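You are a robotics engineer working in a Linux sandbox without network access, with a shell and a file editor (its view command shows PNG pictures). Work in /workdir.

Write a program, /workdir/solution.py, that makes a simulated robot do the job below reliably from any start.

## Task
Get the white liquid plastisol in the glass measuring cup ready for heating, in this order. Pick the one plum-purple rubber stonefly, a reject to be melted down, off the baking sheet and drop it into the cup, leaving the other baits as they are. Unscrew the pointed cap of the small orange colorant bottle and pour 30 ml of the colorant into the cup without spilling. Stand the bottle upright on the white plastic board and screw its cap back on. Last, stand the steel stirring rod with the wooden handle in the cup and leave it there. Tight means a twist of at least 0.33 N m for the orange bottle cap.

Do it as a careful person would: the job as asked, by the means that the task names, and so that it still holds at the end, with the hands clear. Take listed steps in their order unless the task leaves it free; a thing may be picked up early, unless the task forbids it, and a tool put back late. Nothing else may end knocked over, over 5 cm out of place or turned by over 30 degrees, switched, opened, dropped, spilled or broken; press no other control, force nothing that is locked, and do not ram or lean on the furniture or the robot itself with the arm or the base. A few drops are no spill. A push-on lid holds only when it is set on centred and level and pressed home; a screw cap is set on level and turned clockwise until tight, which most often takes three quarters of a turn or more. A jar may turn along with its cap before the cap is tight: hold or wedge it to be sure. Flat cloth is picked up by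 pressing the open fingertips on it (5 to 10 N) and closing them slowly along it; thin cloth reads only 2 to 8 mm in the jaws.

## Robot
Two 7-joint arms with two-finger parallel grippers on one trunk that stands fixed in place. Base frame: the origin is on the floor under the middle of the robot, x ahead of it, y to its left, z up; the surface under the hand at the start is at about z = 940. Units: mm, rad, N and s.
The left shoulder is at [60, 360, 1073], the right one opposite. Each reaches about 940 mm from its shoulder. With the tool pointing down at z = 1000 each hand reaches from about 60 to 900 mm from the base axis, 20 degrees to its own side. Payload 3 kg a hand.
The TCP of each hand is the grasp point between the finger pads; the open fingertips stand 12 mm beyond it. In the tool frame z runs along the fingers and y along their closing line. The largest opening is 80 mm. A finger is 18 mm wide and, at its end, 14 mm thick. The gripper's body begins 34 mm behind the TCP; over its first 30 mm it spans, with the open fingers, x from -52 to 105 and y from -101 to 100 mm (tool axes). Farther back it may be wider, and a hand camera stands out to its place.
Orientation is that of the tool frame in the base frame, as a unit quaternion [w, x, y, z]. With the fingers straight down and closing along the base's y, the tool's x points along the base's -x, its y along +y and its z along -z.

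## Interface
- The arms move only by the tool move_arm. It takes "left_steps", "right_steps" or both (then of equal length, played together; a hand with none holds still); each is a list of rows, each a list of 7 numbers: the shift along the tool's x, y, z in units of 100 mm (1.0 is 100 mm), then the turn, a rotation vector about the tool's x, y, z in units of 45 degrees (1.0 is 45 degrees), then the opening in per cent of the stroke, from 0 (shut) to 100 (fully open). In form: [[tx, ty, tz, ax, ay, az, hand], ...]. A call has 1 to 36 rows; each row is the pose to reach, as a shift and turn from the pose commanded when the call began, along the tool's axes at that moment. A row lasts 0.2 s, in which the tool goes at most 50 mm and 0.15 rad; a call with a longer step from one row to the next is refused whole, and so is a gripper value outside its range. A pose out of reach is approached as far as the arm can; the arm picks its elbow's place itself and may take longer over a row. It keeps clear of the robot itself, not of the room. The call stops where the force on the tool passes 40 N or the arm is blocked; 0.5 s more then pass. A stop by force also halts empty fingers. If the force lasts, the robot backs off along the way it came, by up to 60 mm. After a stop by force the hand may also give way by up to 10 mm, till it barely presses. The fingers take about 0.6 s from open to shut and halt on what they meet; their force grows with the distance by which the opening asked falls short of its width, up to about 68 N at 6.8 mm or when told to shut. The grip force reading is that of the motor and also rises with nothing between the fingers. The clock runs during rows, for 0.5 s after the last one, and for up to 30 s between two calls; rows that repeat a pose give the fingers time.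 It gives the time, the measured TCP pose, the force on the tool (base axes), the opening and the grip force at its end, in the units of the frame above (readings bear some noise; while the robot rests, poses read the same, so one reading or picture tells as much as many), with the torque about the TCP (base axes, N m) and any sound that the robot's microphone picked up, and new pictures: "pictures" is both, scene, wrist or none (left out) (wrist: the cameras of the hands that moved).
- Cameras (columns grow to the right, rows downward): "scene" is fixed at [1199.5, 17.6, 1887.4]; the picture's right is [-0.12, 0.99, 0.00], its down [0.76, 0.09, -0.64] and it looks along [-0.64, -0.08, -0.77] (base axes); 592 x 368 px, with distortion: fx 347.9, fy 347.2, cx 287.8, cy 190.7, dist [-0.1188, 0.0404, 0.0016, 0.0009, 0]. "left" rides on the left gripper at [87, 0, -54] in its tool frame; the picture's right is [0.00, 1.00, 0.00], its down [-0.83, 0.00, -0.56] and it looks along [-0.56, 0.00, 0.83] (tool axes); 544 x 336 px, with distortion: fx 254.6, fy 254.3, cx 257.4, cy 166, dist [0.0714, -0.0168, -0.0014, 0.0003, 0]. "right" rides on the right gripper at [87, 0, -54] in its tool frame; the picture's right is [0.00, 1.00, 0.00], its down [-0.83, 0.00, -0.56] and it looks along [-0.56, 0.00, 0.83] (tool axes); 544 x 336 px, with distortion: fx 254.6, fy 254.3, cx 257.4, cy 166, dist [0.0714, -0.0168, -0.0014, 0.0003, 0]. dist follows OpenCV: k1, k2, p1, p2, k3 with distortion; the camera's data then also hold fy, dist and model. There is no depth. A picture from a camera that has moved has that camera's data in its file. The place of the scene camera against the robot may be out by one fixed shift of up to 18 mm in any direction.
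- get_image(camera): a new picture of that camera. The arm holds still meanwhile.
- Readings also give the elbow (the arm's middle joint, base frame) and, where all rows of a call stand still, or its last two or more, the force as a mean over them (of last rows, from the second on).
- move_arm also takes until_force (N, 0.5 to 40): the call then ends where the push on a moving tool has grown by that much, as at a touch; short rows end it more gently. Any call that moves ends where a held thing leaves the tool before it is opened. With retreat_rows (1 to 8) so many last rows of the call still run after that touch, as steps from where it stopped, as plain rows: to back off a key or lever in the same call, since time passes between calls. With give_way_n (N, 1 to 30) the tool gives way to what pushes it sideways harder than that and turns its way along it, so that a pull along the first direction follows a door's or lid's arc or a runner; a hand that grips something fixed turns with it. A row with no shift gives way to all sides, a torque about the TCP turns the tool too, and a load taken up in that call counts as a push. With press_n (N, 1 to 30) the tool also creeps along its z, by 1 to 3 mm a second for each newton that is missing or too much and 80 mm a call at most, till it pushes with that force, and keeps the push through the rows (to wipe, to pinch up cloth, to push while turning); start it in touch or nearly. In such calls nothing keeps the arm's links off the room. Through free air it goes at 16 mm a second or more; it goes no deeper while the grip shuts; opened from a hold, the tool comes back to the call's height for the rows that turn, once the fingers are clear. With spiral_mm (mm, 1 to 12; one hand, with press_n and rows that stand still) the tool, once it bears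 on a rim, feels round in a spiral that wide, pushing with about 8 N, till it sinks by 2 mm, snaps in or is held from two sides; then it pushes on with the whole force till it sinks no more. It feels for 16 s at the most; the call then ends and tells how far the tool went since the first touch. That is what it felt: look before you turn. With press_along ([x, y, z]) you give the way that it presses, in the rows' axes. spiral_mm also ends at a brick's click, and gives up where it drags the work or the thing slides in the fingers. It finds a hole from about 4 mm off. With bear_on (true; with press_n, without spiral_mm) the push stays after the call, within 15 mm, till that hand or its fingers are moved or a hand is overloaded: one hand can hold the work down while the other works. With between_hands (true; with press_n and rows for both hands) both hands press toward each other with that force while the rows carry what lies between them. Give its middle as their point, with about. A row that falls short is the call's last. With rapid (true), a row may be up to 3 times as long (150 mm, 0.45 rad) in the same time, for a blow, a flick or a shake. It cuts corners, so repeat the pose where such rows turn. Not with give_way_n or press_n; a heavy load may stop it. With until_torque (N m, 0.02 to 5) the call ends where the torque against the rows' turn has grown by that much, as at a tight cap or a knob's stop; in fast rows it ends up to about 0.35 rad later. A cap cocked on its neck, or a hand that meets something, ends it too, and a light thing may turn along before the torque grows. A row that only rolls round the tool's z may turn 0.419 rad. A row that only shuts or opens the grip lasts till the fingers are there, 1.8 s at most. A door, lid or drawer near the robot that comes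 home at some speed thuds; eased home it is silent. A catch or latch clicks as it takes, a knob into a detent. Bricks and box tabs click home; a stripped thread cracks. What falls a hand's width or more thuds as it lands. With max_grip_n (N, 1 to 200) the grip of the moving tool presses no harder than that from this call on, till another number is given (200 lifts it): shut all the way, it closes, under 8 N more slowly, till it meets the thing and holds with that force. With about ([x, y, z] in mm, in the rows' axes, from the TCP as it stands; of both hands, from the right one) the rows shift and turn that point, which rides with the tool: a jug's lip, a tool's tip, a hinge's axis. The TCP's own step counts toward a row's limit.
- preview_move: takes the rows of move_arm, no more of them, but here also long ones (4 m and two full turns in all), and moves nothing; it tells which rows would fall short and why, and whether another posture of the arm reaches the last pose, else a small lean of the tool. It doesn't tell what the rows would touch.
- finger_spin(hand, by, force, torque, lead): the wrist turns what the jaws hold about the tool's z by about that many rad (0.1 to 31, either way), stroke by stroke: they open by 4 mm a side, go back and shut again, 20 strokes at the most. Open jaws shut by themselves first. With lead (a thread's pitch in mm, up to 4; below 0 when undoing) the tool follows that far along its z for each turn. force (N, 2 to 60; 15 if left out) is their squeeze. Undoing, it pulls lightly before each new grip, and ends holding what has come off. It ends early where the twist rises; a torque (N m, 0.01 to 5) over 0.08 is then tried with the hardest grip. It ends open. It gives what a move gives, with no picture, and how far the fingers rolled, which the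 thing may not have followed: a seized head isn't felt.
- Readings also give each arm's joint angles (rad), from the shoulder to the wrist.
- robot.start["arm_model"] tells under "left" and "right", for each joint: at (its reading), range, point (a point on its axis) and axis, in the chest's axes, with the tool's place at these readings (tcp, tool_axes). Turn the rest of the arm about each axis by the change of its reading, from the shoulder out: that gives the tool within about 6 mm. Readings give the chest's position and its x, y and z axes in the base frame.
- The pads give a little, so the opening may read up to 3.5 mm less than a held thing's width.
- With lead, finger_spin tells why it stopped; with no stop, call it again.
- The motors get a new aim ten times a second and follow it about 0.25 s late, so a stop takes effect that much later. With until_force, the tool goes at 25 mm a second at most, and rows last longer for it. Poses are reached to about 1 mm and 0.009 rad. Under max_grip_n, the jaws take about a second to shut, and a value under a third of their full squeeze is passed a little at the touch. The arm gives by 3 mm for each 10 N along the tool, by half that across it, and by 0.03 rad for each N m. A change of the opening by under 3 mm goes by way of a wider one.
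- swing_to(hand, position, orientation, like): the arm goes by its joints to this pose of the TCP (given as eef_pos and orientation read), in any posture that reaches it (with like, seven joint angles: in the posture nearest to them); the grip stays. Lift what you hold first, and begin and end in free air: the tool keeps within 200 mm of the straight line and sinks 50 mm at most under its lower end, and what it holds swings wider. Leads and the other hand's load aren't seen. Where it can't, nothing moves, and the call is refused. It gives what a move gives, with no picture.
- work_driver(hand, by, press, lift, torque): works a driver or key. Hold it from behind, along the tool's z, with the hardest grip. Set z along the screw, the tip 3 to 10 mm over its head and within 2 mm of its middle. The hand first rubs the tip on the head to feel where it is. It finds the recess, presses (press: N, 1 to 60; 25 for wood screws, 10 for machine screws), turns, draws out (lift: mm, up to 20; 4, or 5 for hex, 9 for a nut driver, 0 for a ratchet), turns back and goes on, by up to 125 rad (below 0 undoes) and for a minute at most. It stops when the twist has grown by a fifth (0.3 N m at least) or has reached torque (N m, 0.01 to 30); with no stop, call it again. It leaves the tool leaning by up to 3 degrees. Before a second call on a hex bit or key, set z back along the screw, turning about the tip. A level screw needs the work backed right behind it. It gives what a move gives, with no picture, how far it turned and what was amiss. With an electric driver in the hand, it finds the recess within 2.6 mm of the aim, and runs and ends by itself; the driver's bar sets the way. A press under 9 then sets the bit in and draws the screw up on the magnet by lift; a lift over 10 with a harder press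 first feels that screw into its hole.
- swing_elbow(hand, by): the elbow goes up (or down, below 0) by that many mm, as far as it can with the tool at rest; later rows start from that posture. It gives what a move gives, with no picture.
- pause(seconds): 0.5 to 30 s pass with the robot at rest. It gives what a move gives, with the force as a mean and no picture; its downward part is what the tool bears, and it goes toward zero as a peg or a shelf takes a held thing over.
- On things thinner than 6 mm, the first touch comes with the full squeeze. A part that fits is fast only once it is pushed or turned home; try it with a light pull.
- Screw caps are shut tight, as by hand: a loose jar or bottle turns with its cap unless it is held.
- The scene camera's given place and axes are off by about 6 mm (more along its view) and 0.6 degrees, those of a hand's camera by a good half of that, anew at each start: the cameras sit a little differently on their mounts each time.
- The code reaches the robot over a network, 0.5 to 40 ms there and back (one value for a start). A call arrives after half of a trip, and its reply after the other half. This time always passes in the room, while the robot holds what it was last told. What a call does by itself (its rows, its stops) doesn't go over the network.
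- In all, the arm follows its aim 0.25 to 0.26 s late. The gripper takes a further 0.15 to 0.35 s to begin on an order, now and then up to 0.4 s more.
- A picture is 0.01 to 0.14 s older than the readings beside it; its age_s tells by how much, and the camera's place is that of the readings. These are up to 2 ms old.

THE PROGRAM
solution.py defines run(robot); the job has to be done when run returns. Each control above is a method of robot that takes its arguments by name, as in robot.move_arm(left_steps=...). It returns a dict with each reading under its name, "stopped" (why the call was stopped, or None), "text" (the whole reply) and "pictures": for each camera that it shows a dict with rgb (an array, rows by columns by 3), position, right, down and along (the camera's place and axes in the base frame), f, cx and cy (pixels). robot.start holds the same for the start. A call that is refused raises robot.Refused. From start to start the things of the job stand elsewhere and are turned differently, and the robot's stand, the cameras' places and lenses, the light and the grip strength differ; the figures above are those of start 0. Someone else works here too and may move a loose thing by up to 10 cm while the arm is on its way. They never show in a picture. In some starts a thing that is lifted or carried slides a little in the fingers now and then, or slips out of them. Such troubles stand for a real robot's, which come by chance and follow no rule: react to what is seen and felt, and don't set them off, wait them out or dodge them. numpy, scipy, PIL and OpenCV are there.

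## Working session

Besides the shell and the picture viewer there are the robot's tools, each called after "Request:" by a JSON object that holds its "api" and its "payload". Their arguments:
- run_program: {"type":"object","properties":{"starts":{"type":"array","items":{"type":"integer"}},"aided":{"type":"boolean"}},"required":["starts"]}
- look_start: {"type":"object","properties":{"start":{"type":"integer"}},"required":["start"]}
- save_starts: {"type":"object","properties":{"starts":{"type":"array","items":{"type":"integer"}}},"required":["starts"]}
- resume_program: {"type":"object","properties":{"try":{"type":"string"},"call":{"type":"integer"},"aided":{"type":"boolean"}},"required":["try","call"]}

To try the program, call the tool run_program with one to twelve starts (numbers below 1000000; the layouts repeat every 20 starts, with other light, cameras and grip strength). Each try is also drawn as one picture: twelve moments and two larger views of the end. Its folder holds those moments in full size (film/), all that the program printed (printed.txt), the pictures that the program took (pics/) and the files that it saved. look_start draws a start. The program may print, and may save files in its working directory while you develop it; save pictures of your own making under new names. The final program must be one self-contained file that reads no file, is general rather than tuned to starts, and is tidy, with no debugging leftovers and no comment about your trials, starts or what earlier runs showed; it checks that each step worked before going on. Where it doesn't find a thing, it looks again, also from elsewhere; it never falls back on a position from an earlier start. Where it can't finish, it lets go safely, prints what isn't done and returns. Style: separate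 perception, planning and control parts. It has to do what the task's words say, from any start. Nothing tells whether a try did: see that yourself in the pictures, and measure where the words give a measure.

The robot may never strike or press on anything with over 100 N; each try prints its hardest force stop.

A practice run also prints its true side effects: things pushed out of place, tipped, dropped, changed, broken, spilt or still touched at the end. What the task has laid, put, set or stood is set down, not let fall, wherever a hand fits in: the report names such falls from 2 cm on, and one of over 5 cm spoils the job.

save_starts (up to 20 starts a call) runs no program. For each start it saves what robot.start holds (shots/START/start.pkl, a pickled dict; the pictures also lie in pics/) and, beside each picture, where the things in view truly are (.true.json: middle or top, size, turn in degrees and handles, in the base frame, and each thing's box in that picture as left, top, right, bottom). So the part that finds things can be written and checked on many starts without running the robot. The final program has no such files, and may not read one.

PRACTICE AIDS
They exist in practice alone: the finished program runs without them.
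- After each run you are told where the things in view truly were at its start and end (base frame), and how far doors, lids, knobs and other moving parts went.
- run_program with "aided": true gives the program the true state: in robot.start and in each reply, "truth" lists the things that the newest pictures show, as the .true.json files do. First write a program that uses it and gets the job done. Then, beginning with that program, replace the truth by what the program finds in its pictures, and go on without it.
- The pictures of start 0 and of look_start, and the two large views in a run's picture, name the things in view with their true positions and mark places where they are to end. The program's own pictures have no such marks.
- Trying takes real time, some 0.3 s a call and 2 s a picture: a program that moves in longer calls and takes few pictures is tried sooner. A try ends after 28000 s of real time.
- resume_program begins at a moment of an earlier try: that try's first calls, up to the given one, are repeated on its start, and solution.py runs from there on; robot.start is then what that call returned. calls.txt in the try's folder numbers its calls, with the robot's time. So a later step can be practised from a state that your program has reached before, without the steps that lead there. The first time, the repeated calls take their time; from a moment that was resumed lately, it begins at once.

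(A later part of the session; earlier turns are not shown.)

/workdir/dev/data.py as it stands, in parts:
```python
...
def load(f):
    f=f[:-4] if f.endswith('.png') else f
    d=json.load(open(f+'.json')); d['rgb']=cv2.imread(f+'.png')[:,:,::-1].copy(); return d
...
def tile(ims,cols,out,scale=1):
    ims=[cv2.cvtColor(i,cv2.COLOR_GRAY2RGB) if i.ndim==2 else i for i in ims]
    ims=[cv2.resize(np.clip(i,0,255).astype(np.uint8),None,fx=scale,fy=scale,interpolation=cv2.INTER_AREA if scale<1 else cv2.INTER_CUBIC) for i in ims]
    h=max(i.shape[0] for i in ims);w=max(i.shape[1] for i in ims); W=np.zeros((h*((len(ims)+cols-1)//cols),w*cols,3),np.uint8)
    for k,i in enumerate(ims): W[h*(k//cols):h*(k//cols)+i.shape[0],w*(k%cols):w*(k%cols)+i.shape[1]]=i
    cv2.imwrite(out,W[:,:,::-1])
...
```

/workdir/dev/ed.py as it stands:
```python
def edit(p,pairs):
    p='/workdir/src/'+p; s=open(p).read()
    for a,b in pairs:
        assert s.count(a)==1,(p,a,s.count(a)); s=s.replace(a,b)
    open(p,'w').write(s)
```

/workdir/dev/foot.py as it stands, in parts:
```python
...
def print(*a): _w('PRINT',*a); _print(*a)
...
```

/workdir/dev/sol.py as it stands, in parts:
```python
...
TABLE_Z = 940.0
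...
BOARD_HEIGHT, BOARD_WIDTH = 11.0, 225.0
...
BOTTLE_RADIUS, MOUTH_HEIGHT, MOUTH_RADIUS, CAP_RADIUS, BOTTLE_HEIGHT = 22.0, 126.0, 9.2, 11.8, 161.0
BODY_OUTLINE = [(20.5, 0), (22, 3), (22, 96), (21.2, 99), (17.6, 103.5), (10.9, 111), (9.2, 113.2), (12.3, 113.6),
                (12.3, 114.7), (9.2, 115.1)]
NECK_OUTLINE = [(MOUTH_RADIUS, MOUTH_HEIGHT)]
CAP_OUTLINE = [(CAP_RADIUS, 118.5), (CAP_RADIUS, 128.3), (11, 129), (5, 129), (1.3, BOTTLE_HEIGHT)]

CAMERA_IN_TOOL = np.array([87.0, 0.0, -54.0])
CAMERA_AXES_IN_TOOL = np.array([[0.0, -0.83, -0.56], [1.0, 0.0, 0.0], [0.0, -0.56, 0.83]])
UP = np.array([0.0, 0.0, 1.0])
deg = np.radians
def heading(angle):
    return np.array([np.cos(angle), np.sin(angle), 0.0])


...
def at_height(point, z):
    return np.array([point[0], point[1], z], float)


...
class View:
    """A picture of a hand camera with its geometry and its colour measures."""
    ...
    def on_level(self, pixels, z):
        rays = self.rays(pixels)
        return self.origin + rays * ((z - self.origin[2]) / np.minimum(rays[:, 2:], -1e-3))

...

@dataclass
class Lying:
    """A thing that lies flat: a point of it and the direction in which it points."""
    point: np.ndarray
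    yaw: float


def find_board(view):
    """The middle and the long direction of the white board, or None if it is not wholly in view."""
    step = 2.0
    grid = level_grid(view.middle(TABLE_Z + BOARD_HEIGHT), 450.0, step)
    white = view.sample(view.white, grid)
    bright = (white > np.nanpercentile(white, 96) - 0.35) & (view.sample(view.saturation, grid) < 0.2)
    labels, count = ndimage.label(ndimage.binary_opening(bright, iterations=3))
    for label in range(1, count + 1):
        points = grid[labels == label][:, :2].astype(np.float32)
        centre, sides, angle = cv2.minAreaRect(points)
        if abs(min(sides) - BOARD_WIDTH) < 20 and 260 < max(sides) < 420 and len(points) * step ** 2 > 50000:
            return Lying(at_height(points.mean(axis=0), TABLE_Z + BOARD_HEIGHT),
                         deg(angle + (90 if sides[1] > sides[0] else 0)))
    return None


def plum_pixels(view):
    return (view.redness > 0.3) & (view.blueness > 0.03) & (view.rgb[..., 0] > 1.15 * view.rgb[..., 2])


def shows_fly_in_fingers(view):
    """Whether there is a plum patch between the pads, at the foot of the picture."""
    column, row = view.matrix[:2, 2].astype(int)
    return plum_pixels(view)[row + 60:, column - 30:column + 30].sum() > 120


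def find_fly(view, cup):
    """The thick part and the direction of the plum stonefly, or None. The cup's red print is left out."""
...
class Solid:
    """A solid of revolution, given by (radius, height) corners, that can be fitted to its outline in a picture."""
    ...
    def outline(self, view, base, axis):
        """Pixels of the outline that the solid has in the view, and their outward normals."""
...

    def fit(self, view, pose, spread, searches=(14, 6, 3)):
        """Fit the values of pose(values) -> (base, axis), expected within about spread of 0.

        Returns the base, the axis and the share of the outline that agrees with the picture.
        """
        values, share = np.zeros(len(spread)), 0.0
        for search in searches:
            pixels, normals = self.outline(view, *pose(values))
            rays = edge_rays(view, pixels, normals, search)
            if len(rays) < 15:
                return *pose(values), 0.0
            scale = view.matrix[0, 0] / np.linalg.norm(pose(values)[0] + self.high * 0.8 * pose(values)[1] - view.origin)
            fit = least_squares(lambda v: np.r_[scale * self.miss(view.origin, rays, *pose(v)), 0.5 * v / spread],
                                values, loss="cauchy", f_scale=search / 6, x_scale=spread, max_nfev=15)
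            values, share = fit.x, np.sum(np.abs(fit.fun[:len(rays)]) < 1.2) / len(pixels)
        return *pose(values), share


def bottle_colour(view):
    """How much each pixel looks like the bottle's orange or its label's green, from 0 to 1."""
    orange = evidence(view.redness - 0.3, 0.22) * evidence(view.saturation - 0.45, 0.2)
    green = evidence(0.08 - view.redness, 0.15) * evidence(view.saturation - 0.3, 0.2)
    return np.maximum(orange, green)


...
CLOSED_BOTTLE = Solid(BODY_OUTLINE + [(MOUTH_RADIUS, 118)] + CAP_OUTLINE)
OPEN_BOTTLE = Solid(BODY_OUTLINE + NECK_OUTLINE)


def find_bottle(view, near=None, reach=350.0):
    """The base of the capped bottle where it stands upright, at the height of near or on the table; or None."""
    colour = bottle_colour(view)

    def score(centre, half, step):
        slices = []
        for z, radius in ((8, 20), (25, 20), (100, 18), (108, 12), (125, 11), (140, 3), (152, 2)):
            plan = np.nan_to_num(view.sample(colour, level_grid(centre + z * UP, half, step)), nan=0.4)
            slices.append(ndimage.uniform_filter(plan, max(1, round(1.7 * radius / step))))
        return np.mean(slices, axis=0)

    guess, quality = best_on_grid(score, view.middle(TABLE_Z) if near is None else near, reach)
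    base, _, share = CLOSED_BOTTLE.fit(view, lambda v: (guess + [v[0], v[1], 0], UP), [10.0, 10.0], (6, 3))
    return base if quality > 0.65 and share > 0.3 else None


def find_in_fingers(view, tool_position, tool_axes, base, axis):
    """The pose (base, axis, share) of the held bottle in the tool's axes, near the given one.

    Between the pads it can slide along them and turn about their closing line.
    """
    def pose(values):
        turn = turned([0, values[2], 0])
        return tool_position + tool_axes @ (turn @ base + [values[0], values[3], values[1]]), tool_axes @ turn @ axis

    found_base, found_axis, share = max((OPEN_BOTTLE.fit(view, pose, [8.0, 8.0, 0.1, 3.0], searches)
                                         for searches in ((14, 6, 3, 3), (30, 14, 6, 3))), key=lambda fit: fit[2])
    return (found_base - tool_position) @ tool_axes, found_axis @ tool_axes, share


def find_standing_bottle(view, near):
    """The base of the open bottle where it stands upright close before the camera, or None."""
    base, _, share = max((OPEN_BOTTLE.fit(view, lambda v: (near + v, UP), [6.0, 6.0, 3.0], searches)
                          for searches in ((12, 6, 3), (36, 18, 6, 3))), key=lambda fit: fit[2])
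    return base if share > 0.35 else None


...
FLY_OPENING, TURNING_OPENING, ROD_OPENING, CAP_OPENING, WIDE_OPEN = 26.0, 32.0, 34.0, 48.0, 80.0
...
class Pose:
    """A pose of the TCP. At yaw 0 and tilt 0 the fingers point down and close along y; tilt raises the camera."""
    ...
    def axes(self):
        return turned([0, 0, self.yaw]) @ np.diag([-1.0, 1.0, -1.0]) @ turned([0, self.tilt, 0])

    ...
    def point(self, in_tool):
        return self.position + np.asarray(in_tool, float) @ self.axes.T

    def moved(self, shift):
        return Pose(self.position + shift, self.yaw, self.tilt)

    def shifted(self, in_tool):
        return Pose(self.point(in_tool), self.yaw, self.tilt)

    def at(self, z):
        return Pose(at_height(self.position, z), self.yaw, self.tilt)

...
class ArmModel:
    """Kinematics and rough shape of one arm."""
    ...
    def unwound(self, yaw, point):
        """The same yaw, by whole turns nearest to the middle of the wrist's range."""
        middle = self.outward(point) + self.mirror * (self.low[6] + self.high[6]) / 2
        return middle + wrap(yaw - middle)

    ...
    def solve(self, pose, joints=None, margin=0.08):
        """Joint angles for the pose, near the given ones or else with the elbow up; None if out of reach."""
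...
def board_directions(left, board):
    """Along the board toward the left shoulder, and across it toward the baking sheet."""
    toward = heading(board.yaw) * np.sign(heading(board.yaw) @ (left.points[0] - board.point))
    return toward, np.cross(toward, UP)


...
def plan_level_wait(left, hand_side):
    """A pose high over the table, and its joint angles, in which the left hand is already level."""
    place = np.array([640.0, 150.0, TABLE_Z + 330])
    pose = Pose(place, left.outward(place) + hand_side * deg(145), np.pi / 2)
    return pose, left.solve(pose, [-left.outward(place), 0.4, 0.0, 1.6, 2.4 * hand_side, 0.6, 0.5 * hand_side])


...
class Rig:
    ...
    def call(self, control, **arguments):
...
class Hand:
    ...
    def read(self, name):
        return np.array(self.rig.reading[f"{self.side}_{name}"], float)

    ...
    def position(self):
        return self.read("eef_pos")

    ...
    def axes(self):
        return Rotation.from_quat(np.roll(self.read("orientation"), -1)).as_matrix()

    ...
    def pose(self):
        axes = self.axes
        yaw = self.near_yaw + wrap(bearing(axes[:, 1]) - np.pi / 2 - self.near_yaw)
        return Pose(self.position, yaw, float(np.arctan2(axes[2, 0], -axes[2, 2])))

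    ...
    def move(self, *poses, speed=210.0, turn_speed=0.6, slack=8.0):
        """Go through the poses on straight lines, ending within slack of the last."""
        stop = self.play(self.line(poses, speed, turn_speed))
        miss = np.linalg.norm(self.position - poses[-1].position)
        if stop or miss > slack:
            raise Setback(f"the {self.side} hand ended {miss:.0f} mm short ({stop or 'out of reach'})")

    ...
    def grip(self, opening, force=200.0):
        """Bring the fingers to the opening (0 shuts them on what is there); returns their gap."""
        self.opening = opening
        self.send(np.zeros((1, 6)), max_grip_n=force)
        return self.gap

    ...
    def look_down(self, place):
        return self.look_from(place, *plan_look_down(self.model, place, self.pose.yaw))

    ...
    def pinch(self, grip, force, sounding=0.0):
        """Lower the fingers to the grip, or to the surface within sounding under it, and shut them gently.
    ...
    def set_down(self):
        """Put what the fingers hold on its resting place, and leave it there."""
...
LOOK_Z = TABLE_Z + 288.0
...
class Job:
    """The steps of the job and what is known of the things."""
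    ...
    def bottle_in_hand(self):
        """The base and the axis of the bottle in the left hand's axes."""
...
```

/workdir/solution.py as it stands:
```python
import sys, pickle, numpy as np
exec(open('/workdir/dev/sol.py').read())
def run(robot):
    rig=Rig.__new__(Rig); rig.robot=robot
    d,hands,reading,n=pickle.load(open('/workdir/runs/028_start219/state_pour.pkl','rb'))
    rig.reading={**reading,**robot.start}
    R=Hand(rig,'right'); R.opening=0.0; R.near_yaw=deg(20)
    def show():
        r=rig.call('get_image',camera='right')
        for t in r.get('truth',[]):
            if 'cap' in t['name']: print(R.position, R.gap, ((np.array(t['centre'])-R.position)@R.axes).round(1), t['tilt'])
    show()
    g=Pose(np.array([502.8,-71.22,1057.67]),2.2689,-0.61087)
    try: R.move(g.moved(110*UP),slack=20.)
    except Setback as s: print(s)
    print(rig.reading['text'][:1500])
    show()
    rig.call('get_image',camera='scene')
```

View /tmp/a.png

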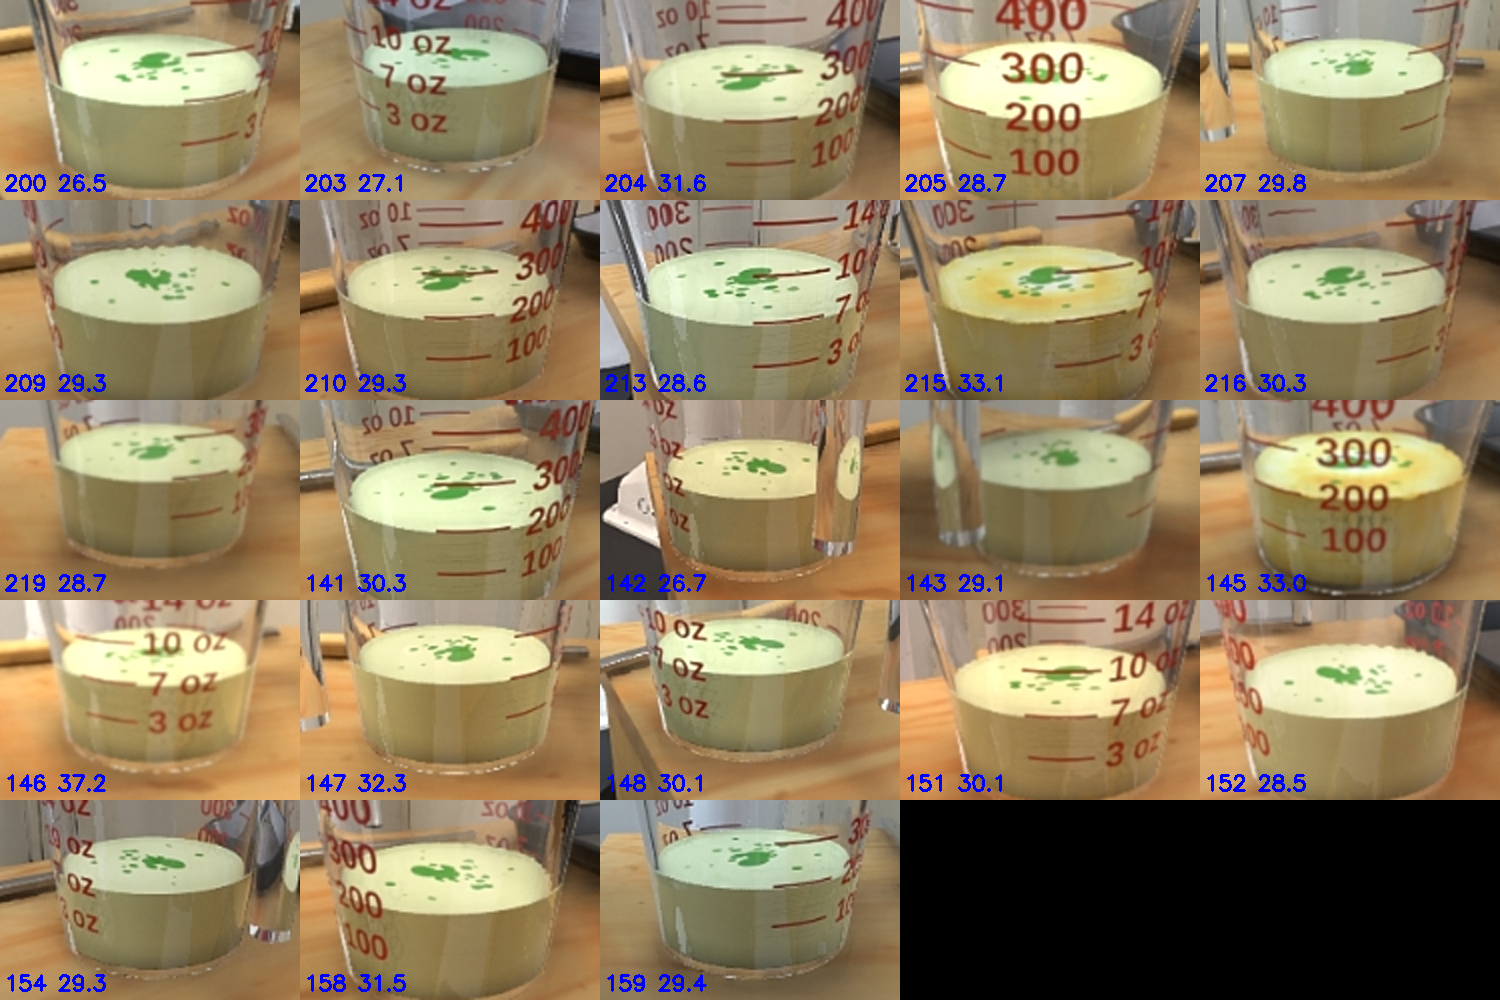

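```bash
cd /workdir && python3 - <<'EOF'
import json
for s in (13,):
    for t in json.load(open(f'shots/{s}/pics/000_scene.true.json'))['things']:
        if any(k in t['name'] for k in ('board','cap','tub','sheet','plum')): print({k:v for k,v in t.items() if k!='box'})
EOF
grep -n "=== step\|plan_stand" runs/028_start213/log.txt | cut -c1-220; grep -h "plan_stand" runs/028_start2*/log.txt runs/024*/log.txt | sed 's/.*position=array(\[//; s/\]), yaw=np.float64(/ yaw /; s/), tilt.*joints=array(/ /' | cut -c1-110
cat > /tmp/reach.py <<'EOF'
import sys; sys.path.insert(0,'/workdir/dev')
from sol import *
import pickle
st=pickle.load(open('/workdir/shots/0/start.pkl','rb')); R=ArmModel(st,'right'); L=ArmModel(st,'left')
b=Lying(np.array([778,-297,951.]),deg(135)); tw,inw=board_directions(L,b)
for along in (0,-30,-60,-90):
    for across in (0,-30):
        p=b.point+along*tw+across*inw
        print(along,across,p.round(),[z for z in (14,75,185,240,300) if R.solve(Pose(p+z*UP,R.unwound(deg(135),p))) is not None], [ (t,y) for t in (-22,45) for y in range(-180,180,45) if R.solve(Pose(p+16*UP,R.unwound(deg(y),p),deg(t))) is None])
EOF
python3 /tmp/reach.py
```

```text
{'name': 'plum stonefly', 'centre': [739.0, 253.0, 947.0], 'size': [36.0, 8.0, 7.0], 'yaw': 37.0, 'tilt': 0, 'foot_top_z': [944.0, 951.0]}
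{'name': 'white board', 'top': [778.0, -226.0, 950.0], 'size': [260.0, 190.0], 'yaw': -45.0}
{'name': 'orange bottle cap', 'centre': [523.0, 19.0, 1080.0], 'size': [24.0, 24.0, 43.0], 'yaw': 48.0, 'tilt': 0, 'foot_top_z': [1058.0, 1101.0]}
{'name': 'tub lid', 'centre': [738.0, 126.0, 999.0], 'size': [114.0, 114.0, 12.0], 'yaw': -45.0, 'tilt': 0, 'foot_top_z': [993.0, 1005.0]}
{'name': 'bait tub', 'centre': [738.0, 126.0, 974.0], 'size': [103.0, 101.0, 59.0], 'yaw': -45.0, 'tilt': 0, 'foot_top_z': [944.0, 1003.0]}
{'name': 'baking sheet', 'centre': [788.0, 231.0, 952.0], 'size': [516.0, 380.0, 25.0], 'yaw': -43.0, 'tilt': 0, 'foot_top_z': [940.0, 965.0]}
1:[0 0s 0] === step survey
22:[21 36s 76] === step drop_fly
44:[45 71s 151] === step open_bottle
47:[50 81s 180]   plan_stand Stand(pose=Pose(position=array([ 684.18, -182.96, 1008.  ]), yaw=np.float64(2.163877825519318), tilt=1.5707963267948966), joints=array([0.63, 0.7 , 0.06, 1.53, 2.67, 0.71, 0.33]))
58:[78 162s 387] === step pour
80:[107 219s 831] === step stand_bottle
91:[117 232s 885] === step close_bottle
107:[145 324s 1159] === step stand_rod
 735.75, -251.01, 1008.   yaw 2.2318499375378607 [0.73, 1.05, 0.01, 0.92, 2.7 , 0.43, 0.4 ]))
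 665.73, -277.71, 1008.   yaw -3.4291090160985678 [ 0.9 ,  0.91, -0.02,  1.2 , -2.21,  0.78, -0.74]))
 687.93, -253.79, 1008.   yaw 2.1057815232231096 [0.72, 0.88, 0.04, 1.22, 2.6 , 0.59, 0.43]))
 676.42, -240.88, 1008.   yaw 2.106991826612009 [0.7 , 0.81, 0.05, 1.34, 2.63, 0.63, 0.39]))
 695.93, -190.82, 1008.   yaw 2.16583498289543 [0.63, 0.74, 0.06, 1.46, 2.65, 0.68, 0.35]))
 688.2 , -254.43, 1008.   yaw 2.1054792601718444 [0.72, 0.88, 0.04, 1.22, 2.6 , 0.59, 0.43]))
 684.18, -182.96, 1008.   yaw 2.163877825519318 [0.63, 0.7 , 0.06, 1.53, 2.67, 0.71, 0.33]))
 722.59, -218.91, 1008.   yaw 2.1616989391198804 [0.67, 0.89, 0.04, 1.21, 2.6 , 0.59, 0.43]))
 675.93, -241.49, 1008.   yaw 2.1061714397786404 [0.7 , 0.81, 0.05, 1.34, 2.63, 0.63, 0.39]))
 697.01, -261.78, 1008.   yaw 2.019223343334037 [0.72, 0.94, 0.02, 1.14, 2.44, 0.62, 0.59]))
 675.73, -241.37, 1008.   yaw 2.1061951686697906 [0.7 , 0.81, 0.05, 1.34, 2.63, 0.63, 0.39]))
 695.83, -262.83, 1008.   yaw 2.0173026941442833 [0.72, 0.93, 0.02, 1.14, 2.44, 0.62, 0.59]))
 656.83, -224.92, 1008.   yaw 2.104474194766026 [0.69, 0.73, 0.06, 1.49, 2.66, 0.69, 0.34]))
 653.89, -265.13, 1008.   yaw -3.341829602629213 [ 0.93,  0.87, -0.02,  1.28, -2.13,  0.88, -0.77]))
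 673.93, -239.43, 1008.   yaw 2.1064289746685345 [0.7 , 0.8 , 0.06, 1.36, 2.63, 0.64, 0.38]))
 655.82, -222.76, 1008.   yaw 2.1053882381278743 [0.69, 0.72, 0.06, 1.5 , 2.66, 0.69, 0.34]))
 721.66, -219.54, 1008.   yaw 2.160544932842626 [0.67, 0.88, 0.04, 1.21, 2.6 , 0.59, 0.43]))
 700.24, -217.48, 1008.   yaw 2.1459661988208447 [0.67, 0.82, 0.05, 1.33, 2.63, 0.63, 0.39]))
 657.54, -224.18, 1008.   yaw 2.105784684883067 [0.69, 0.73, 0.06, 1.49, 2.66, 0.69, 0.34]))
 673.4 , -213.32, 1008.   yaw 1.7790902921939926 [0.62, 0.79, 0.03, 1.42, 2.16, 0.91, 0.72]))
 676.6 , -171.42, 1008.   yaw 2.081269848573125 [0.61, 0.67, 0.06, 1.6 , 2.54, 0.77, 0.42]))
 683.81, -297.59, 1008.   yaw 1.8935139066165272 [0.76, 1.02, 0.01, 1.  , 2.26, 0.65, 0.76]))
 675.57, -243.62, 1008.   yaw 2.104113942189447 [0.71, 0.82, 0.05, 1.33, 2.63, 0.63, 0.39]))
0 0 [ 778. -297.  951.] [14, 75, 185, 240] [(-22, -180), (-22, -135), (45, -45), (45, 0), (45, 45)]
0 -30 [ 757. -318.  951.] [14, 75, 185, 240] [(-22, -135), (45, -45), (45, 0), (45, 45)]
-30 0 [ 799. -318.  951.] [14, 75, 185] [(-22, -180), (-22, -135), (45, -135), (45, -45), (45, 0), (45, 45)]
-30 -30 [ 778. -339.  951.] [14, 75, 185, 240] [(-22, -180), (-22, -135), (45, -135), (45, -45), (45, 0), (45, 45)]
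-60 0 [ 820. -339.  951.] [14, 75] [(-22, -180), (-22, -135), (-22, 135), (45, -135), (45, -45), (45, 0), (45, 45)]
-60 -30 [ 799. -361.  951.] [14, 75, 185] [(-22, -180), (-22, -135), (-22, 135), (45, -45), (45, 0), (45, 45)]
-90 0 [ 842. -361.  951.] [14, 75] [(-22, -180), (-22, -135), (-22, 135), (45, -45), (45, 0), (45, 45)]
-90 -30 [ 820. -382.  951.] [14, 75] [(-22, -180), (-22, -135), (-22, 135), (45, -45), (45, 0), (45, 45)]
```

```bash
cd /workdir && cat > dev/xhead.py <<'EOF'
import sys, pickle, numpy as np
exec(open('/workdir/dev/sol.py').read())
np.set_printoptions(precision=1,suppress=True,linewidth=200)
def _unplain(x):
    if isinstance(x,dict): return {k:_unplain(v) for k,v in x.items()}
    if isinstance(x,tuple) and len(x)==3 and isinstance(x[0],str) and x[0]=='__dc': return globals()[x[1]](**_unplain(x[2]))
    return x
def resumed(robot,run,step):
    d,hands,reading,n=pickle.load(open('/workdir/runs/%s/state_%s.pkl'%(run,step),'rb'))
    class R:
        start={**reading,**robot.start}; Refused=robot.Refused
        def __getattr__(s,k): return getattr(robot,k)
    job=Job(R()); job.__dict__.update(_unplain(d))
    for h in (job.left,job.right): h.mount_error,h.opening,h.near_yaw,r=hands[h.side]; h.rest=_unplain(r)
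    return job
def truth(job,name):
    return next((t for t in job.rig.reading.get('truth',[]) if t['name']==name),None)
EOF
cat dev/xhead.py > solution.py; cat >> solution.py <<'EOF'
def run(robot):
    job=resumed(robot,'028_start213','pour'); L,R=job.left,job.right
    shots=[]
    def look(tag):
        r=job.rig.call('get_image',camera='right'); t=truth(job,'orange bottle cap')
        shots.append((tag,r['pictures']['right'],R.gap,t)); pickle.dump((shots,R.mount_error,job.board.point,job.board.yaw),open('shots.pkl','wb'))
        print(tag,t and {k:v for k,v in t.items() if k in('centre','yaw','tilt','size','foot_top_z')}, t and ((np.array(t['centre'])-R.position)@R.axes)); return t
    hold=L.pose
    L.move(hold.shifted([0,0,-70]),hold.shifted([50,0,-150]),speed=120.)
    print(job.bottle_in_hand())
    L.move(plan_level_wait(L.model,job.stand.hand_side)[0],speed=150.)
    yaw=R.model.unwound(deg(110),job.board.point)
    place=Pose(job.board.point+14*UP,yaw)
    R.move(place.at(R.position[2])); R.rest=place; R.set_down()
    look('set, travel')
    def pick(c):
        g=Pose(at_height(c,job.board.point[2]+13),yaw)
        R.opening=CAP_OPENING; R.move(g.moved(60*UP)); look('hover')
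        print('pinch',R.pinch(g,8.0,sounding=6.0),R.position); R.grip(0.0); return R.pose
    c=place.position
    for h,tilt in ((25,0),(50,0),(12,45)):
        g=pick(c); R.move(Pose(place.position+h*UP,yaw,deg(tilt))); look('held')
        R.grip(48.0); job.rig.call('pause',seconds=1.5); R.move(place.moved(110*UP)); t=look('dropped %d %d'%(h,tilt)); c=np.array(t['centre'])
        if t['tilt']>20: break
    for k in range(3):
        R.look_down(at_height(c,LOOK_Z)+[(-60,0,0),(0,110,40),(-110,-60,40)][k]); look('far')
    print(t)
EOF
```

```text
(no output)
```

Request:
{"api": "resume_program", "payload": {"try": "028_start213", "call": 78, "aided": true}}

```text
start 213: the program crashed; ended at 169 s after 4 calls; force stops 0; side effects: dropper orange is still touched; dropper orange/cap is still touched; picture: runs/030_start213/film.png
truly, at the start (base frame, mm): plum stonefly middle [739.0, 253.0, 947.0], turned 37.0 degrees; measuring cup middle [399.0, 54.0, 998.0], turned -126.0 degrees; orange colorant bottle middle [523.0, 19.0, 1003.0], turned 48.0 degrees; white board top [778.0, -226.0, 950.0], turned -45.0 degrees; stirring rod middle [499.0, 148.0, 948.0], turned 132.0 degrees; orange bottle cap middle [523.0, 19.0, 1080.0], turned 48.0 degrees; black stonefly middle [675.0, 392.0, 947.0], turned 10.0 degrees; black stonefly middle [695.0, 428.0, 947.0], turned 5.0 degrees; tub lid middle [738.0, 126.0, 999.0], turned -45.0 degrees; brown stonefly middle [737.0, 394.0, 947.0], turned 125.0 degrees; brown stonefly middle [761.0, 359.0, 947.0], turned 105.0 degrees; plastisol puck middle [738.0, 126.0, 967.0], turned -45.0 degrees; bait tub middle [738.0, 126.0, 974.0], turned -45.0 degrees; baking sheet middle [788.0, 231.0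, 952.0], turned -43.0 degrees
truly, at the end (base frame, mm): measuring cup middle [399.0, 54.0, 998.0], turned -126.0 degrees; orange colorant bottle middle [641.0, 152.0, 1276.0], turned 73.0 degrees; white board top [778.0, -226.0, 950.0], turned -45.0 degrees; stirring rod middle [499.0, 148.0, 948.0], turned 132.0 degrees; orange bottle cap middle [738.0, -206.0, 1262.0], turned 89.0 degrees; tub lid middle [738.0, 126.0, 999.0], turned -45.0 degrees; plastic board middle [778.0, -226.0, 945.0], turned -45.0 degrees; plastisol puck middle [738.0, 126.0, 967.0], turned -45.0 degrees; bait tub middle [738.0, 126.0, 974.0], turned -45.0 degrees; amber grub middle [807.0, 116.0, 949.0]; baking sheet middle [788.0, 231.0, 952.0], turned -43.0 degrees; olive grub middle [832.0, 130.0, 949.0], turned -43.0 degrees; olive grub middle [846.0, 144.0, 949.0], turned -43.0 degrees; olive grub middle [863.0, 155.0, 949.0], turned -43.0 degrees; olive grub middle [877.0, 168.0, 949.0], turned -44.0 degrees; brown stonefly middle [761.0, 359.0, 947.0], turned 105.0 degrees
truly, parts that move: tool drawer slides from 0 (shut) to 300 (open) mm: 0 at the start, 0 to 0 on the way, 0 at the end; hook drawer slides from 0 (shut) to 300 (open) mm: 0 at the start, 0 to 0 on the way, 0 at the end
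(array([-56.9,  -1.1,  -1.7]), array([1., 0., 0.]))
Traceback (most recent call last):
  File "solution.py", line 31, in run
    R.move(place.at(R.position[2])); R.rest=place; R.set_down()
    ~~~~~~^^^^^^^^^^^^^^^^^^^^^^^^^
  File "<string>", line 995, in move
<run_path>.Setback: the right hand ended 33 mm short (out of reach)
```

```bash
cd /workdir && sed -i 's/R.move(place.at(R.position\[2\])); R.rest/R.move(place.at(TRAVEL_Z)); R.rest/' solution.py && grep -n "R.rest=place" solution.py
```

```text
31:    R.move(place.at(TRAVEL_Z)); R.rest=place; R.set_down()
```

Request:
{"api": "resume_program", "payload": {"try": "028_start213", "call": 78, "aided": true}}

```text
start 213: the program ran to its end; ended at 254 s after 69 calls; force stops 0; side effects: dropper orange is still touched; picture: runs/031_start213/film.png
truly, at the start (base frame, mm): plum stonefly middle [739.0, 253.0, 947.0], turned 37.0 degrees; measuring cup middle [399.0, 54.0, 998.0], turned -126.0 degrees; orange colorant bottle middle [523.0, 19.0, 1003.0], turned 48.0 degrees; white board top [778.0, -226.0, 950.0], turned -45.0 degrees; stirring rod middle [499.0, 148.0, 948.0], turned 132.0 degrees; orange bottle cap middle [523.0, 19.0, 1080.0], turned 48.0 degrees; black stonefly middle [675.0, 392.0, 947.0], turned 10.0 degrees; black stonefly middle [695.0, 428.0, 947.0], turned 5.0 degrees; tub lid middle [738.0, 126.0, 999.0], turned -45.0 degrees; brown stonefly middle [737.0, 394.0, 947.0], turned 125.0 degrees; brown stonefly middle [761.0, 359.0, 947.0], turned 105.0 degrees; plastisol puck middle [738.0, 126.0, 967.0], turned -45.0 degrees; bait tub middle [738.0, 126.0, 974.0], turned -45.0 degrees; baking sheet middle [788.0, 231.0, 952.0], turned -43.0 degrees
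truly, at the end (base frame, mm): measuring cup middle [399.0, 54.0, 998.0], turned -126.0 degrees; orange colorant bottle middle [640.0, 152.0, 1275.0], turned 73.0 degrees; white board top [783.0, -224.0, 950.0], turned -45.0 degrees; stirring rod middle [499.0, 148.0, 948.0], turned 132.0 degrees; orange bottle cap middle [751.0, -187.0, 959.0], turned 18.0 degrees; tub lid middle [738.0, 126.0, 999.0], turned -45.0 degrees; plastic board middle [783.0, -224.0, 945.0], turned -45.0 degrees; plastisol puck middle [738.0, 126.0, 967.0], turned -45.0 degrees; bait tub middle [738.0, 126.0, 974.0], turned -45.0 degrees; amber grub middle [807.0, 116.0, 949.0]; baking sheet middle [788.0, 231.0, 952.0], turned -43.0 degrees; olive grub middle [832.0, 130.0, 949.0], turned -43.0 degrees; olive grub middle [846.0, 144.0, 949.0], turned -43.0 degrees; olive grub middle [863.0, 155.0, 949.0], turned -43.0 degrees; olive grub middle [877.0, 168.0, 949.0], turned -44.0 degrees; brown stonefly middle [761.0, 359.0, 947.0], turned 105.0 degrees
truly, parts that move: hook drawer slides from 0 (shut) to 300 (open) mm: 0 at the start, 0 to 0 on the way, 0 at the end
(array([-57. ,  -1.1,  -1.6]), array([1., 0., 0.]))
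set, travel {'centre': [773.0, -219.0, 973.0], 'size': [24.0, 24.0, 43.0], 'yaw': 56.0, 'tilt': 0, 'foot_top_z': [951.0, 994.0]} [  0.2  -3.8 162.1]
hover {'centre': [773.0, -219.0, 973.0], 'size': [24.0, 24.0, 43.0], 'yaw': 56.0, 'tilt': 0, 'foot_top_z': [951.0, 994.0]} [ 2.4 -3.2 49.8]
pinch 23.6 [ 769.5 -217.6  964. ]
held {'centre': [769.0, -220.0, 1001.0], 'size': [24.0, 24.0, 43.0], 'yaw': 56.0, 'tilt': 0, 'foot_top_z': [979.0, 1022.0]} [ 2.4  0.3 -9.3]
dropped 25 0 {'centre': [769.0, -220.0, 973.0], 'size': [24.0, 24.0, 43.0], 'yaw': 56.0, 'tilt': 0, 'foot_top_z': [951.0, 994.0]} [  2.9   1.3 102.8]
hover {'centre': [769.0, -220.0, 973.0], 'size': [24.0, 24.0, 43.0], 'yaw': 56.0, 'tilt': 0, 'foot_top_z': [951.0, 994.0]} [-0.5  0.2 48.6]
pinch 23.5 [ 769. -221.  964.]
held {'centre': [770.0, -217.0, 1025.0], 'size': [24.0, 24.0, 43.0], 'yaw': 56.0, 'tilt': 0, 'foot_top_z': [1004.0, 1047.0]} [-0.2 -0.3 -8.4]
dropped 50 0 {'centre': [770.0, -216.0, 973.0], 'size': [24.0, 24.0, 43.0], 'yaw': 56.0, 'tilt': 0, 'foot_top_z': [951.0, 994.0]} [ -0.7  -1.9 103.5]
hover {'centre': [770.0, -216.0, 973.0], 'size': [24.0, 24.0, 43.0], 'yaw': 56.0, 'tilt': 0, 'foot_top_z': [951.0, 994.0]} [-1.3 -1.2 50.5]
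pinch 23.4 [ 770.7 -216.9  964.3]
held {'centre': [767.0, -212.0, 983.0], 'size': [24.0, 24.0, 43.0], 'yaw': 47.0, 'tilt': 45, 'foot_top_z': [955.0, 1010.0]} [-0.2 -0.6 -8.5]
dropped 12 45 {'centre': [751.0, -187.0, 959.0], 'size': [24.0, 24.0, 43.0], 'yaw': 18.0, 'tilt': 108, 'foot_top_z': [937.0, 981.0]} [-34.7   6.7 115.9]
far {'centre': [751.0, -187.0, 959.0], 'size': [24.0, 24.0, 43.0], 'yaw': 18.0, 'tilt': 108, 'foot_top_z': [937.0, 981.0]} [-14.6 -56.1 194.7]
far {'centre': [751.0, -187.0, 959.0], 'size': [24.0, 24.0, 43.0], 'yaw': 18.0, 'tilt': 108, 'foot_top_z': [937.0, 981.0]} [ 18.7  88.9 256.1]
far {'centre': [751.0, -187.0, 959.0], 'size': [24.0, 24.0, 43.0], 'yaw': 18.0, 'tilt': 108, 'foot_top_z': [937.0, 981.0]} [ -19.2 -129.8  236.3]
{'name': 'orange bottle cap', 'centre': [751.0, -187.0, 959.0], 'size': [24.0, 24.0, 43.0], 'yaw': 18.0, 'tilt': 108, 'foot_top_z': [937.0, 981.0]}
```

```bash
cd /workdir && cat > dev/n4.py <<'EOF'
import sys; sys.path.insert(0,'/workdir/dev')
from data import *
shots,M,bp,by=pickle.load(open('/workdir/runs/031_start213/shots.pkl','rb')); print(bp,by)
tile([shots[k][1]['rgb'] for k in (0,1,2,8,9,10,11,12)],3,'/tmp/a.png')
EOF
python3 dev/n4.py
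```

```text
[ 769.03649902 -218.31216431  951.        ] 2.356194490192345
```

View /tmp/a.png

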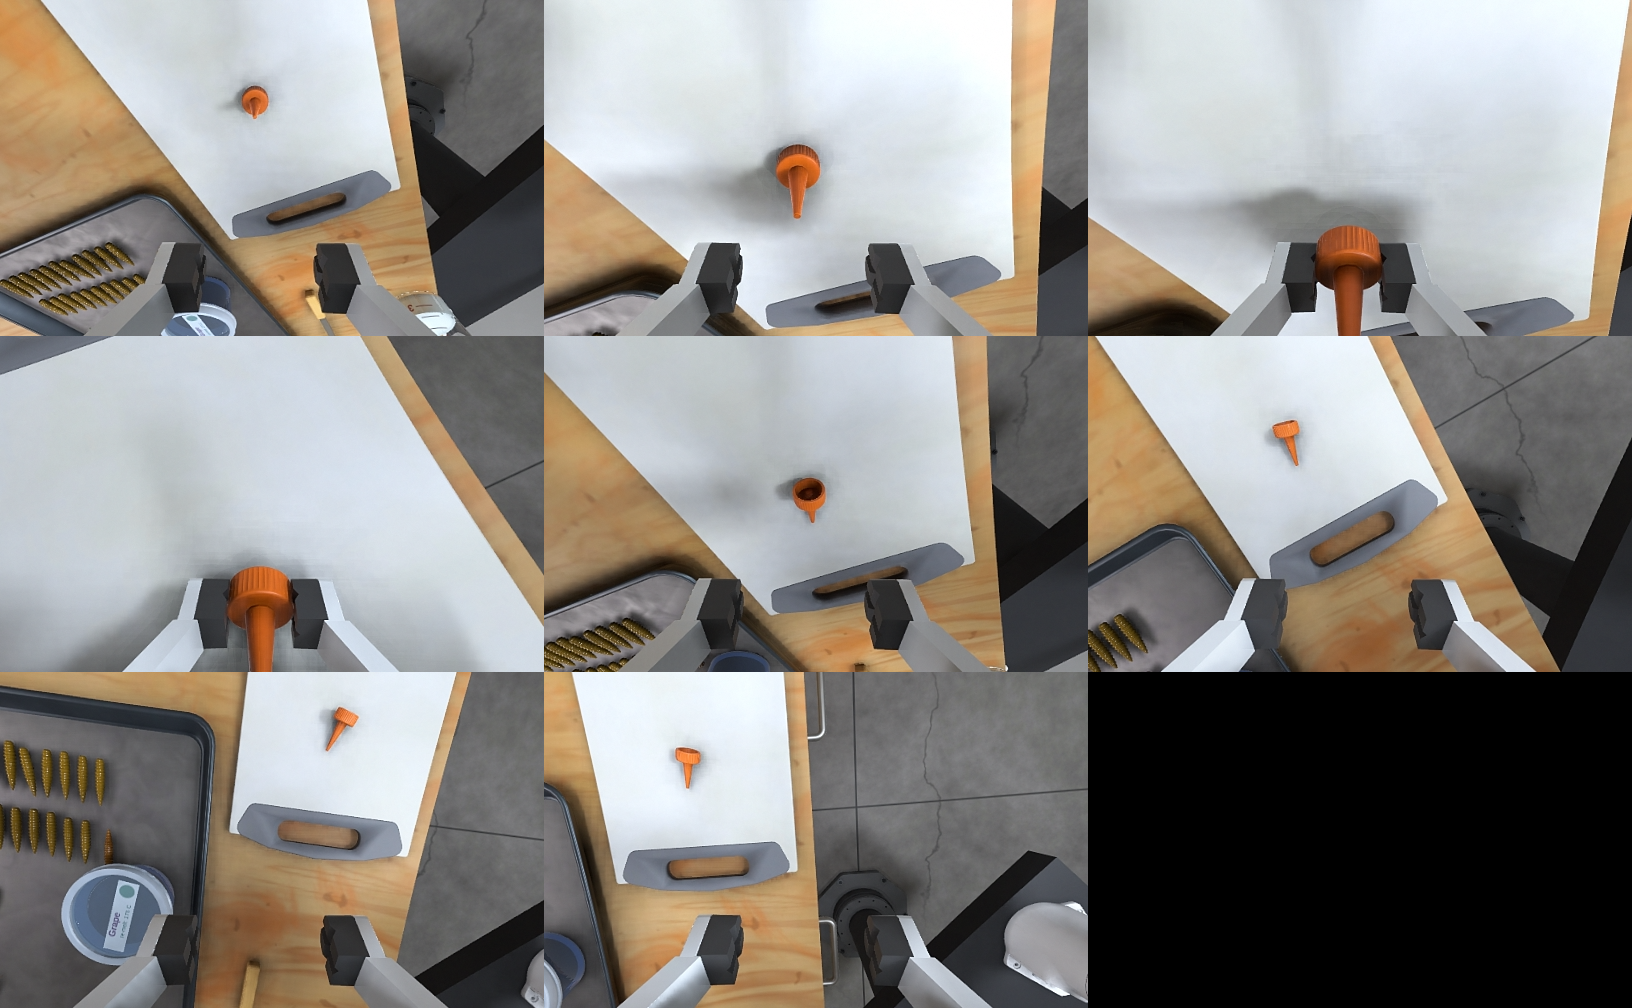

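```bash
cd /workdir && cp -r src src_v28 && python3 - <<'EOF'
import sys
sys.path.insert(0,'dev')
from ed import edit
edit('p1_see.py',[("""OPEN_BOTTLE = Solid(BODY_OUTLINE + NECK_OUTLINE)
""","""OPEN_BOTTLE = Solid(BODY_OUTLINE + NECK_OUTLINE)
LOOSE_CAP = Solid(np.array(CAP_OUTLINE) - [0, CAP_OUTLINE[0][1]])
""")])
open('src/p1_see.py','a').write('''@dataclass
class Cap:
    """The loose cap: the point of the surface under its skirt, and the direction of its tip if it lies on its side."""
    point: np.ndarray
    side: float | None

    def base_and_axis(self):
        if self.side is None:
            return self.point, UP
        axis = np.cos(CAP_SLOPE) * heading(self.side) - np.sin(CAP_SLOPE) * UP
        return self.point + (CAP_RADIUS + 1) * UP - 5 * axis, axis


def find_cap(view):
    """The loose cap on the pale board or on the wooden table, or None."""
    labels, count = ndimage.label(ndimage.binary_closing(bottle_colour(view) > 0.6) & (view.redness > 0.3) & ~view.fingers)
    best, most = None, 0.6
    for label in np.flatnonzero(np.bincount(labels.ravel(), minlength=count + 1)[1:] > 60) + 1:
        patch = labels == label
        on_board = np.median(view.saturation[ndimage.binary_dilation(patch, iterations=8) & ~patch]) < 0.25
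        middle = view.on_level([np.argwhere(patch).mean(axis=0)[::-1]], TABLE_Z + on_board * BOARD_HEIGHT + 10)[0]
        if not 200 < patch.sum() * ((middle - view.origin) @ view.axes[:, 2] / view.matrix[0, 0]) ** 2 < 1000:
            continue
        for side in (None, *deg(np.arange(0, 360, 30))):
            def cap_at(values):
                return Cap(middle + [values[0], values[1], -10], None if side is None else side + values[2])

            values, share = LOOSE_CAP.fit_values(view, lambda v: cap_at(v).base_and_axis(), [8.0, 8.0, 0.4], (10, 5, 3))
            if share > most:
                best, most = cap_at(values), share
    return best


''')
edit('p1_see.py',[('''    def fit(self, view, pose, spread, searches=(14, 6, 3)):
        """Fit the values of pose(values) -> (base, axis), expected within about spread of 0.

        Returns the base, the axis and the share of the outline that agrees with the picture.
        """''','''    def fit(self, view, pose, spread, searches):
        """Fit the values of pose(values) -> (base, axis), expected within about spread of 0.

        Returns the values and the share of the outline that agrees with the picture.
        """'''),
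("                return *pose(values), 0.0\n","                return values, 0.0\n"),
("        return *pose(values), share\n","        return values, share\n"),
("LOOSE_CAP.fit_values(","LOOSE_CAP.fit("),
("""    base, _, share = CLOSED_BOTTLE.fit(view, lambda v: (guess + [v[0], v[1], 0], UP), [10.0, 10.0], (6, 3))
    return base if quality > 0.65 and share > 0.3 else None""","""    shift, share = CLOSED_BOTTLE.fit(view, lambda v: (guess + [*v, 0], UP), [10.0, 10.0], (6, 3))
    return guess + [*shift, 0] if quality > 0.65 and share > 0.3 else None"""),
("""    found_base, found_axis, share = max((OPEN_BOTTLE.fit(view, pose, [8.0, 8.0, 0.1, 3.0], searches)
                                         for searches in ((14, 6, 3, 3), (30, 14, 6, 3))), key=lambda fit: fit[2])
""","""    found, share = max((OPEN_BOTTLE.fit(view, pose, [8.0, 8.0, 0.1, 3.0], searches)
                        for searches in ((14, 6, 3, 3), (30, 14, 6, 3))), key=lambda fit: fit[1])
    found_base, found_axis = pose(found)
"""),
("""    base, _, share = max((OPEN_BOTTLE.fit(view, lambda v: (near + v, UP), [6.0, 6.0, 3.0], searches)
                          for searches in ((12, 6, 3), (36, 18, 6, 3))), key=lambda fit: fit[2])
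    return base if share > 0.35 else None""","""    shift, share = max((OPEN_BOTTLE.fit(view, lambda v: (near + v, UP), [6.0, 6.0, 3.0], searches)
                        for searches in ((12, 6, 3), (36, 18, 6, 3))), key=lambda fit: fit[1])
    return near + shift if share > 0.35 else None""")])
edit('p0_head.py',[("""(5, 129), (1.3, BOTTLE_HEIGHT)]
""","""(5, 129), (1.3, BOTTLE_HEIGHT)]
CAP_SLOPE = 0.31        # how steeply the axis of the cap points down when it lies on its side
""")])
EOF
python3 dev/build.py; cat > dev/n5.py <<'EOF'
import sys; sys.path.insert(0,'/workdir/dev')
from data import *
import sol,time
from sol import *
np.set_printoptions(precision=1,suppress=True,linewidth=200)
_f=Solid.fit; SH=[]
def f(s,*a):
    r=_f(s,*a); SH.append(round(r[1],2)); return r
Solid.fit=f
for run in sys.argv[1:]:
    shots,M,bp,by=pickle.load(open(f'/workdir/runs/{run}/shots.pkl','rb'))
    for tag,p,gap,t in shots:
        if tag.startswith('held'): continue
        SH.clear(); t0=time.time(); c=find_cap(View(p,gap,M))
        if c is None or t is None: print(tag,c,t and t['centre'],SH); continue
        b,a=c.base_and_axis(); print(tag,b+21.25*a-t['centre'],c.side and round(np.degrees(c.side)),t['tilt'],'%.1fs'%(time.time()-t0),np.array(SH)*100)
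EOF
OMP_NUM_THREADS=1 python3 dev/n5.py 031_start213; python3 --version
```

```text
set, travel [-0.8 -0.3 -0.8] None 0 1.9s [93. 31. 43. 48. 54. 59. 60. 58. 58. 25. 26. 25. 36.]
hover [ -4.3   8.8 -14.2] 112 0 1.9s [75. 51. 47. 54. 53. 78. 54. 56. 18. 22. 23. 23. 28.]
dropped 25 0 [-0.   0.2 -0.8] None 0 2.3s [77. 25. 35. 36. 68. 58. 51. 53. 54. 26. 21. 24. 26.]
hover [ 0.2 -0.6 -0.8] None 0 2.7s [83. 37. 52. 60. 60. 78. 57. 57. 17. 22. 27. 22. 23.]
dropped 50 0 [-0.7 -0.2 -0.8] None 0 2.0s [86. 41. 43. 36. 74. 69. 60. 59. 60. 33. 30. 26. 28.]
hover [-0.7 -1.1 -0.8] None 0 2.2s [83. 20. 49. 55. 54. 78. 56. 55. 48. 22. 27. 22. 23.]
dropped 12 45 [ 0.  -0.3 -0.2] 117 108 1.5s [66. 32. 47. 50. 68. 95. 53. 53. 48. 29. 26. 26. 27.]
far [ 0.4 -0.4 -0.2] 117 108 1.3s [ 39.  33.  31.  30. 100. 100. 100.  37.  33.  41.  43.  34.  33.]
far [ 0.5 -1.2 -0.2] 116 108 1.7s [34. 27. 26. 32. 29. 91. 89. 89. 35. 31. 33. 25. 29.]
far None [751.0, -187.0, 959.0] []
Python 3.13.15
```

```bash
cd /workdir && cat > dev/n6.py <<'EOF'
import sys; sys.path.insert(0,'/workdir/dev')
from data import *
from sol import *
shots,M,bp,by=pickle.load(open(f'/workdir/runs/031_start213/shots.pkl','rb'))
ims=[];ims2=[]
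for k in (1,4,9,10,12):
    tag,p,gap,t=shots[k]; v=View(p,gap,M); c=Cap(np.array([*t['centre'][:2],951.]),None) if t['tilt']<20 else find_cap(View(shots[10][1],gap,M))
    if t['tilt']<20:
        val,sh=LOOSE_CAP.fit(v,lambda x:(c.point+[*x,0],UP),[8.,8.],(10,5,3)); c.point=c.point+[*val,0]
    px,_=LOOSE_CAP.outline(v,*c.base_and_axis()); m=px.mean(0).astype(int)
    im=cv2.resize(np.clip(v.rgb,0,255).astype(np.uint8)[m[1]-45:m[1]+45,m[0]-35:m[0]+35],None,fx=4,fy=4,interpolation=cv2.INTER_CUBIC)
    for q in px: cv2.circle(im,tuple(((q-m+[35,45]+.5)*4).astype(int)),1,(0,0,255),-1)
    ims.append(im); ims2.append(cv2.resize((255*bottle_colour(v)).astype(np.uint8)[m[1]-45:m[1]+45,m[0]-35:m[0]+35],None,fx=4,fy=4,interpolation=cv2.INTER_NEAREST))
tile(ims+ims2,5,'/tmp/a.png')
EOF
python3 dev/n6.py
```

```text
(no output)
```

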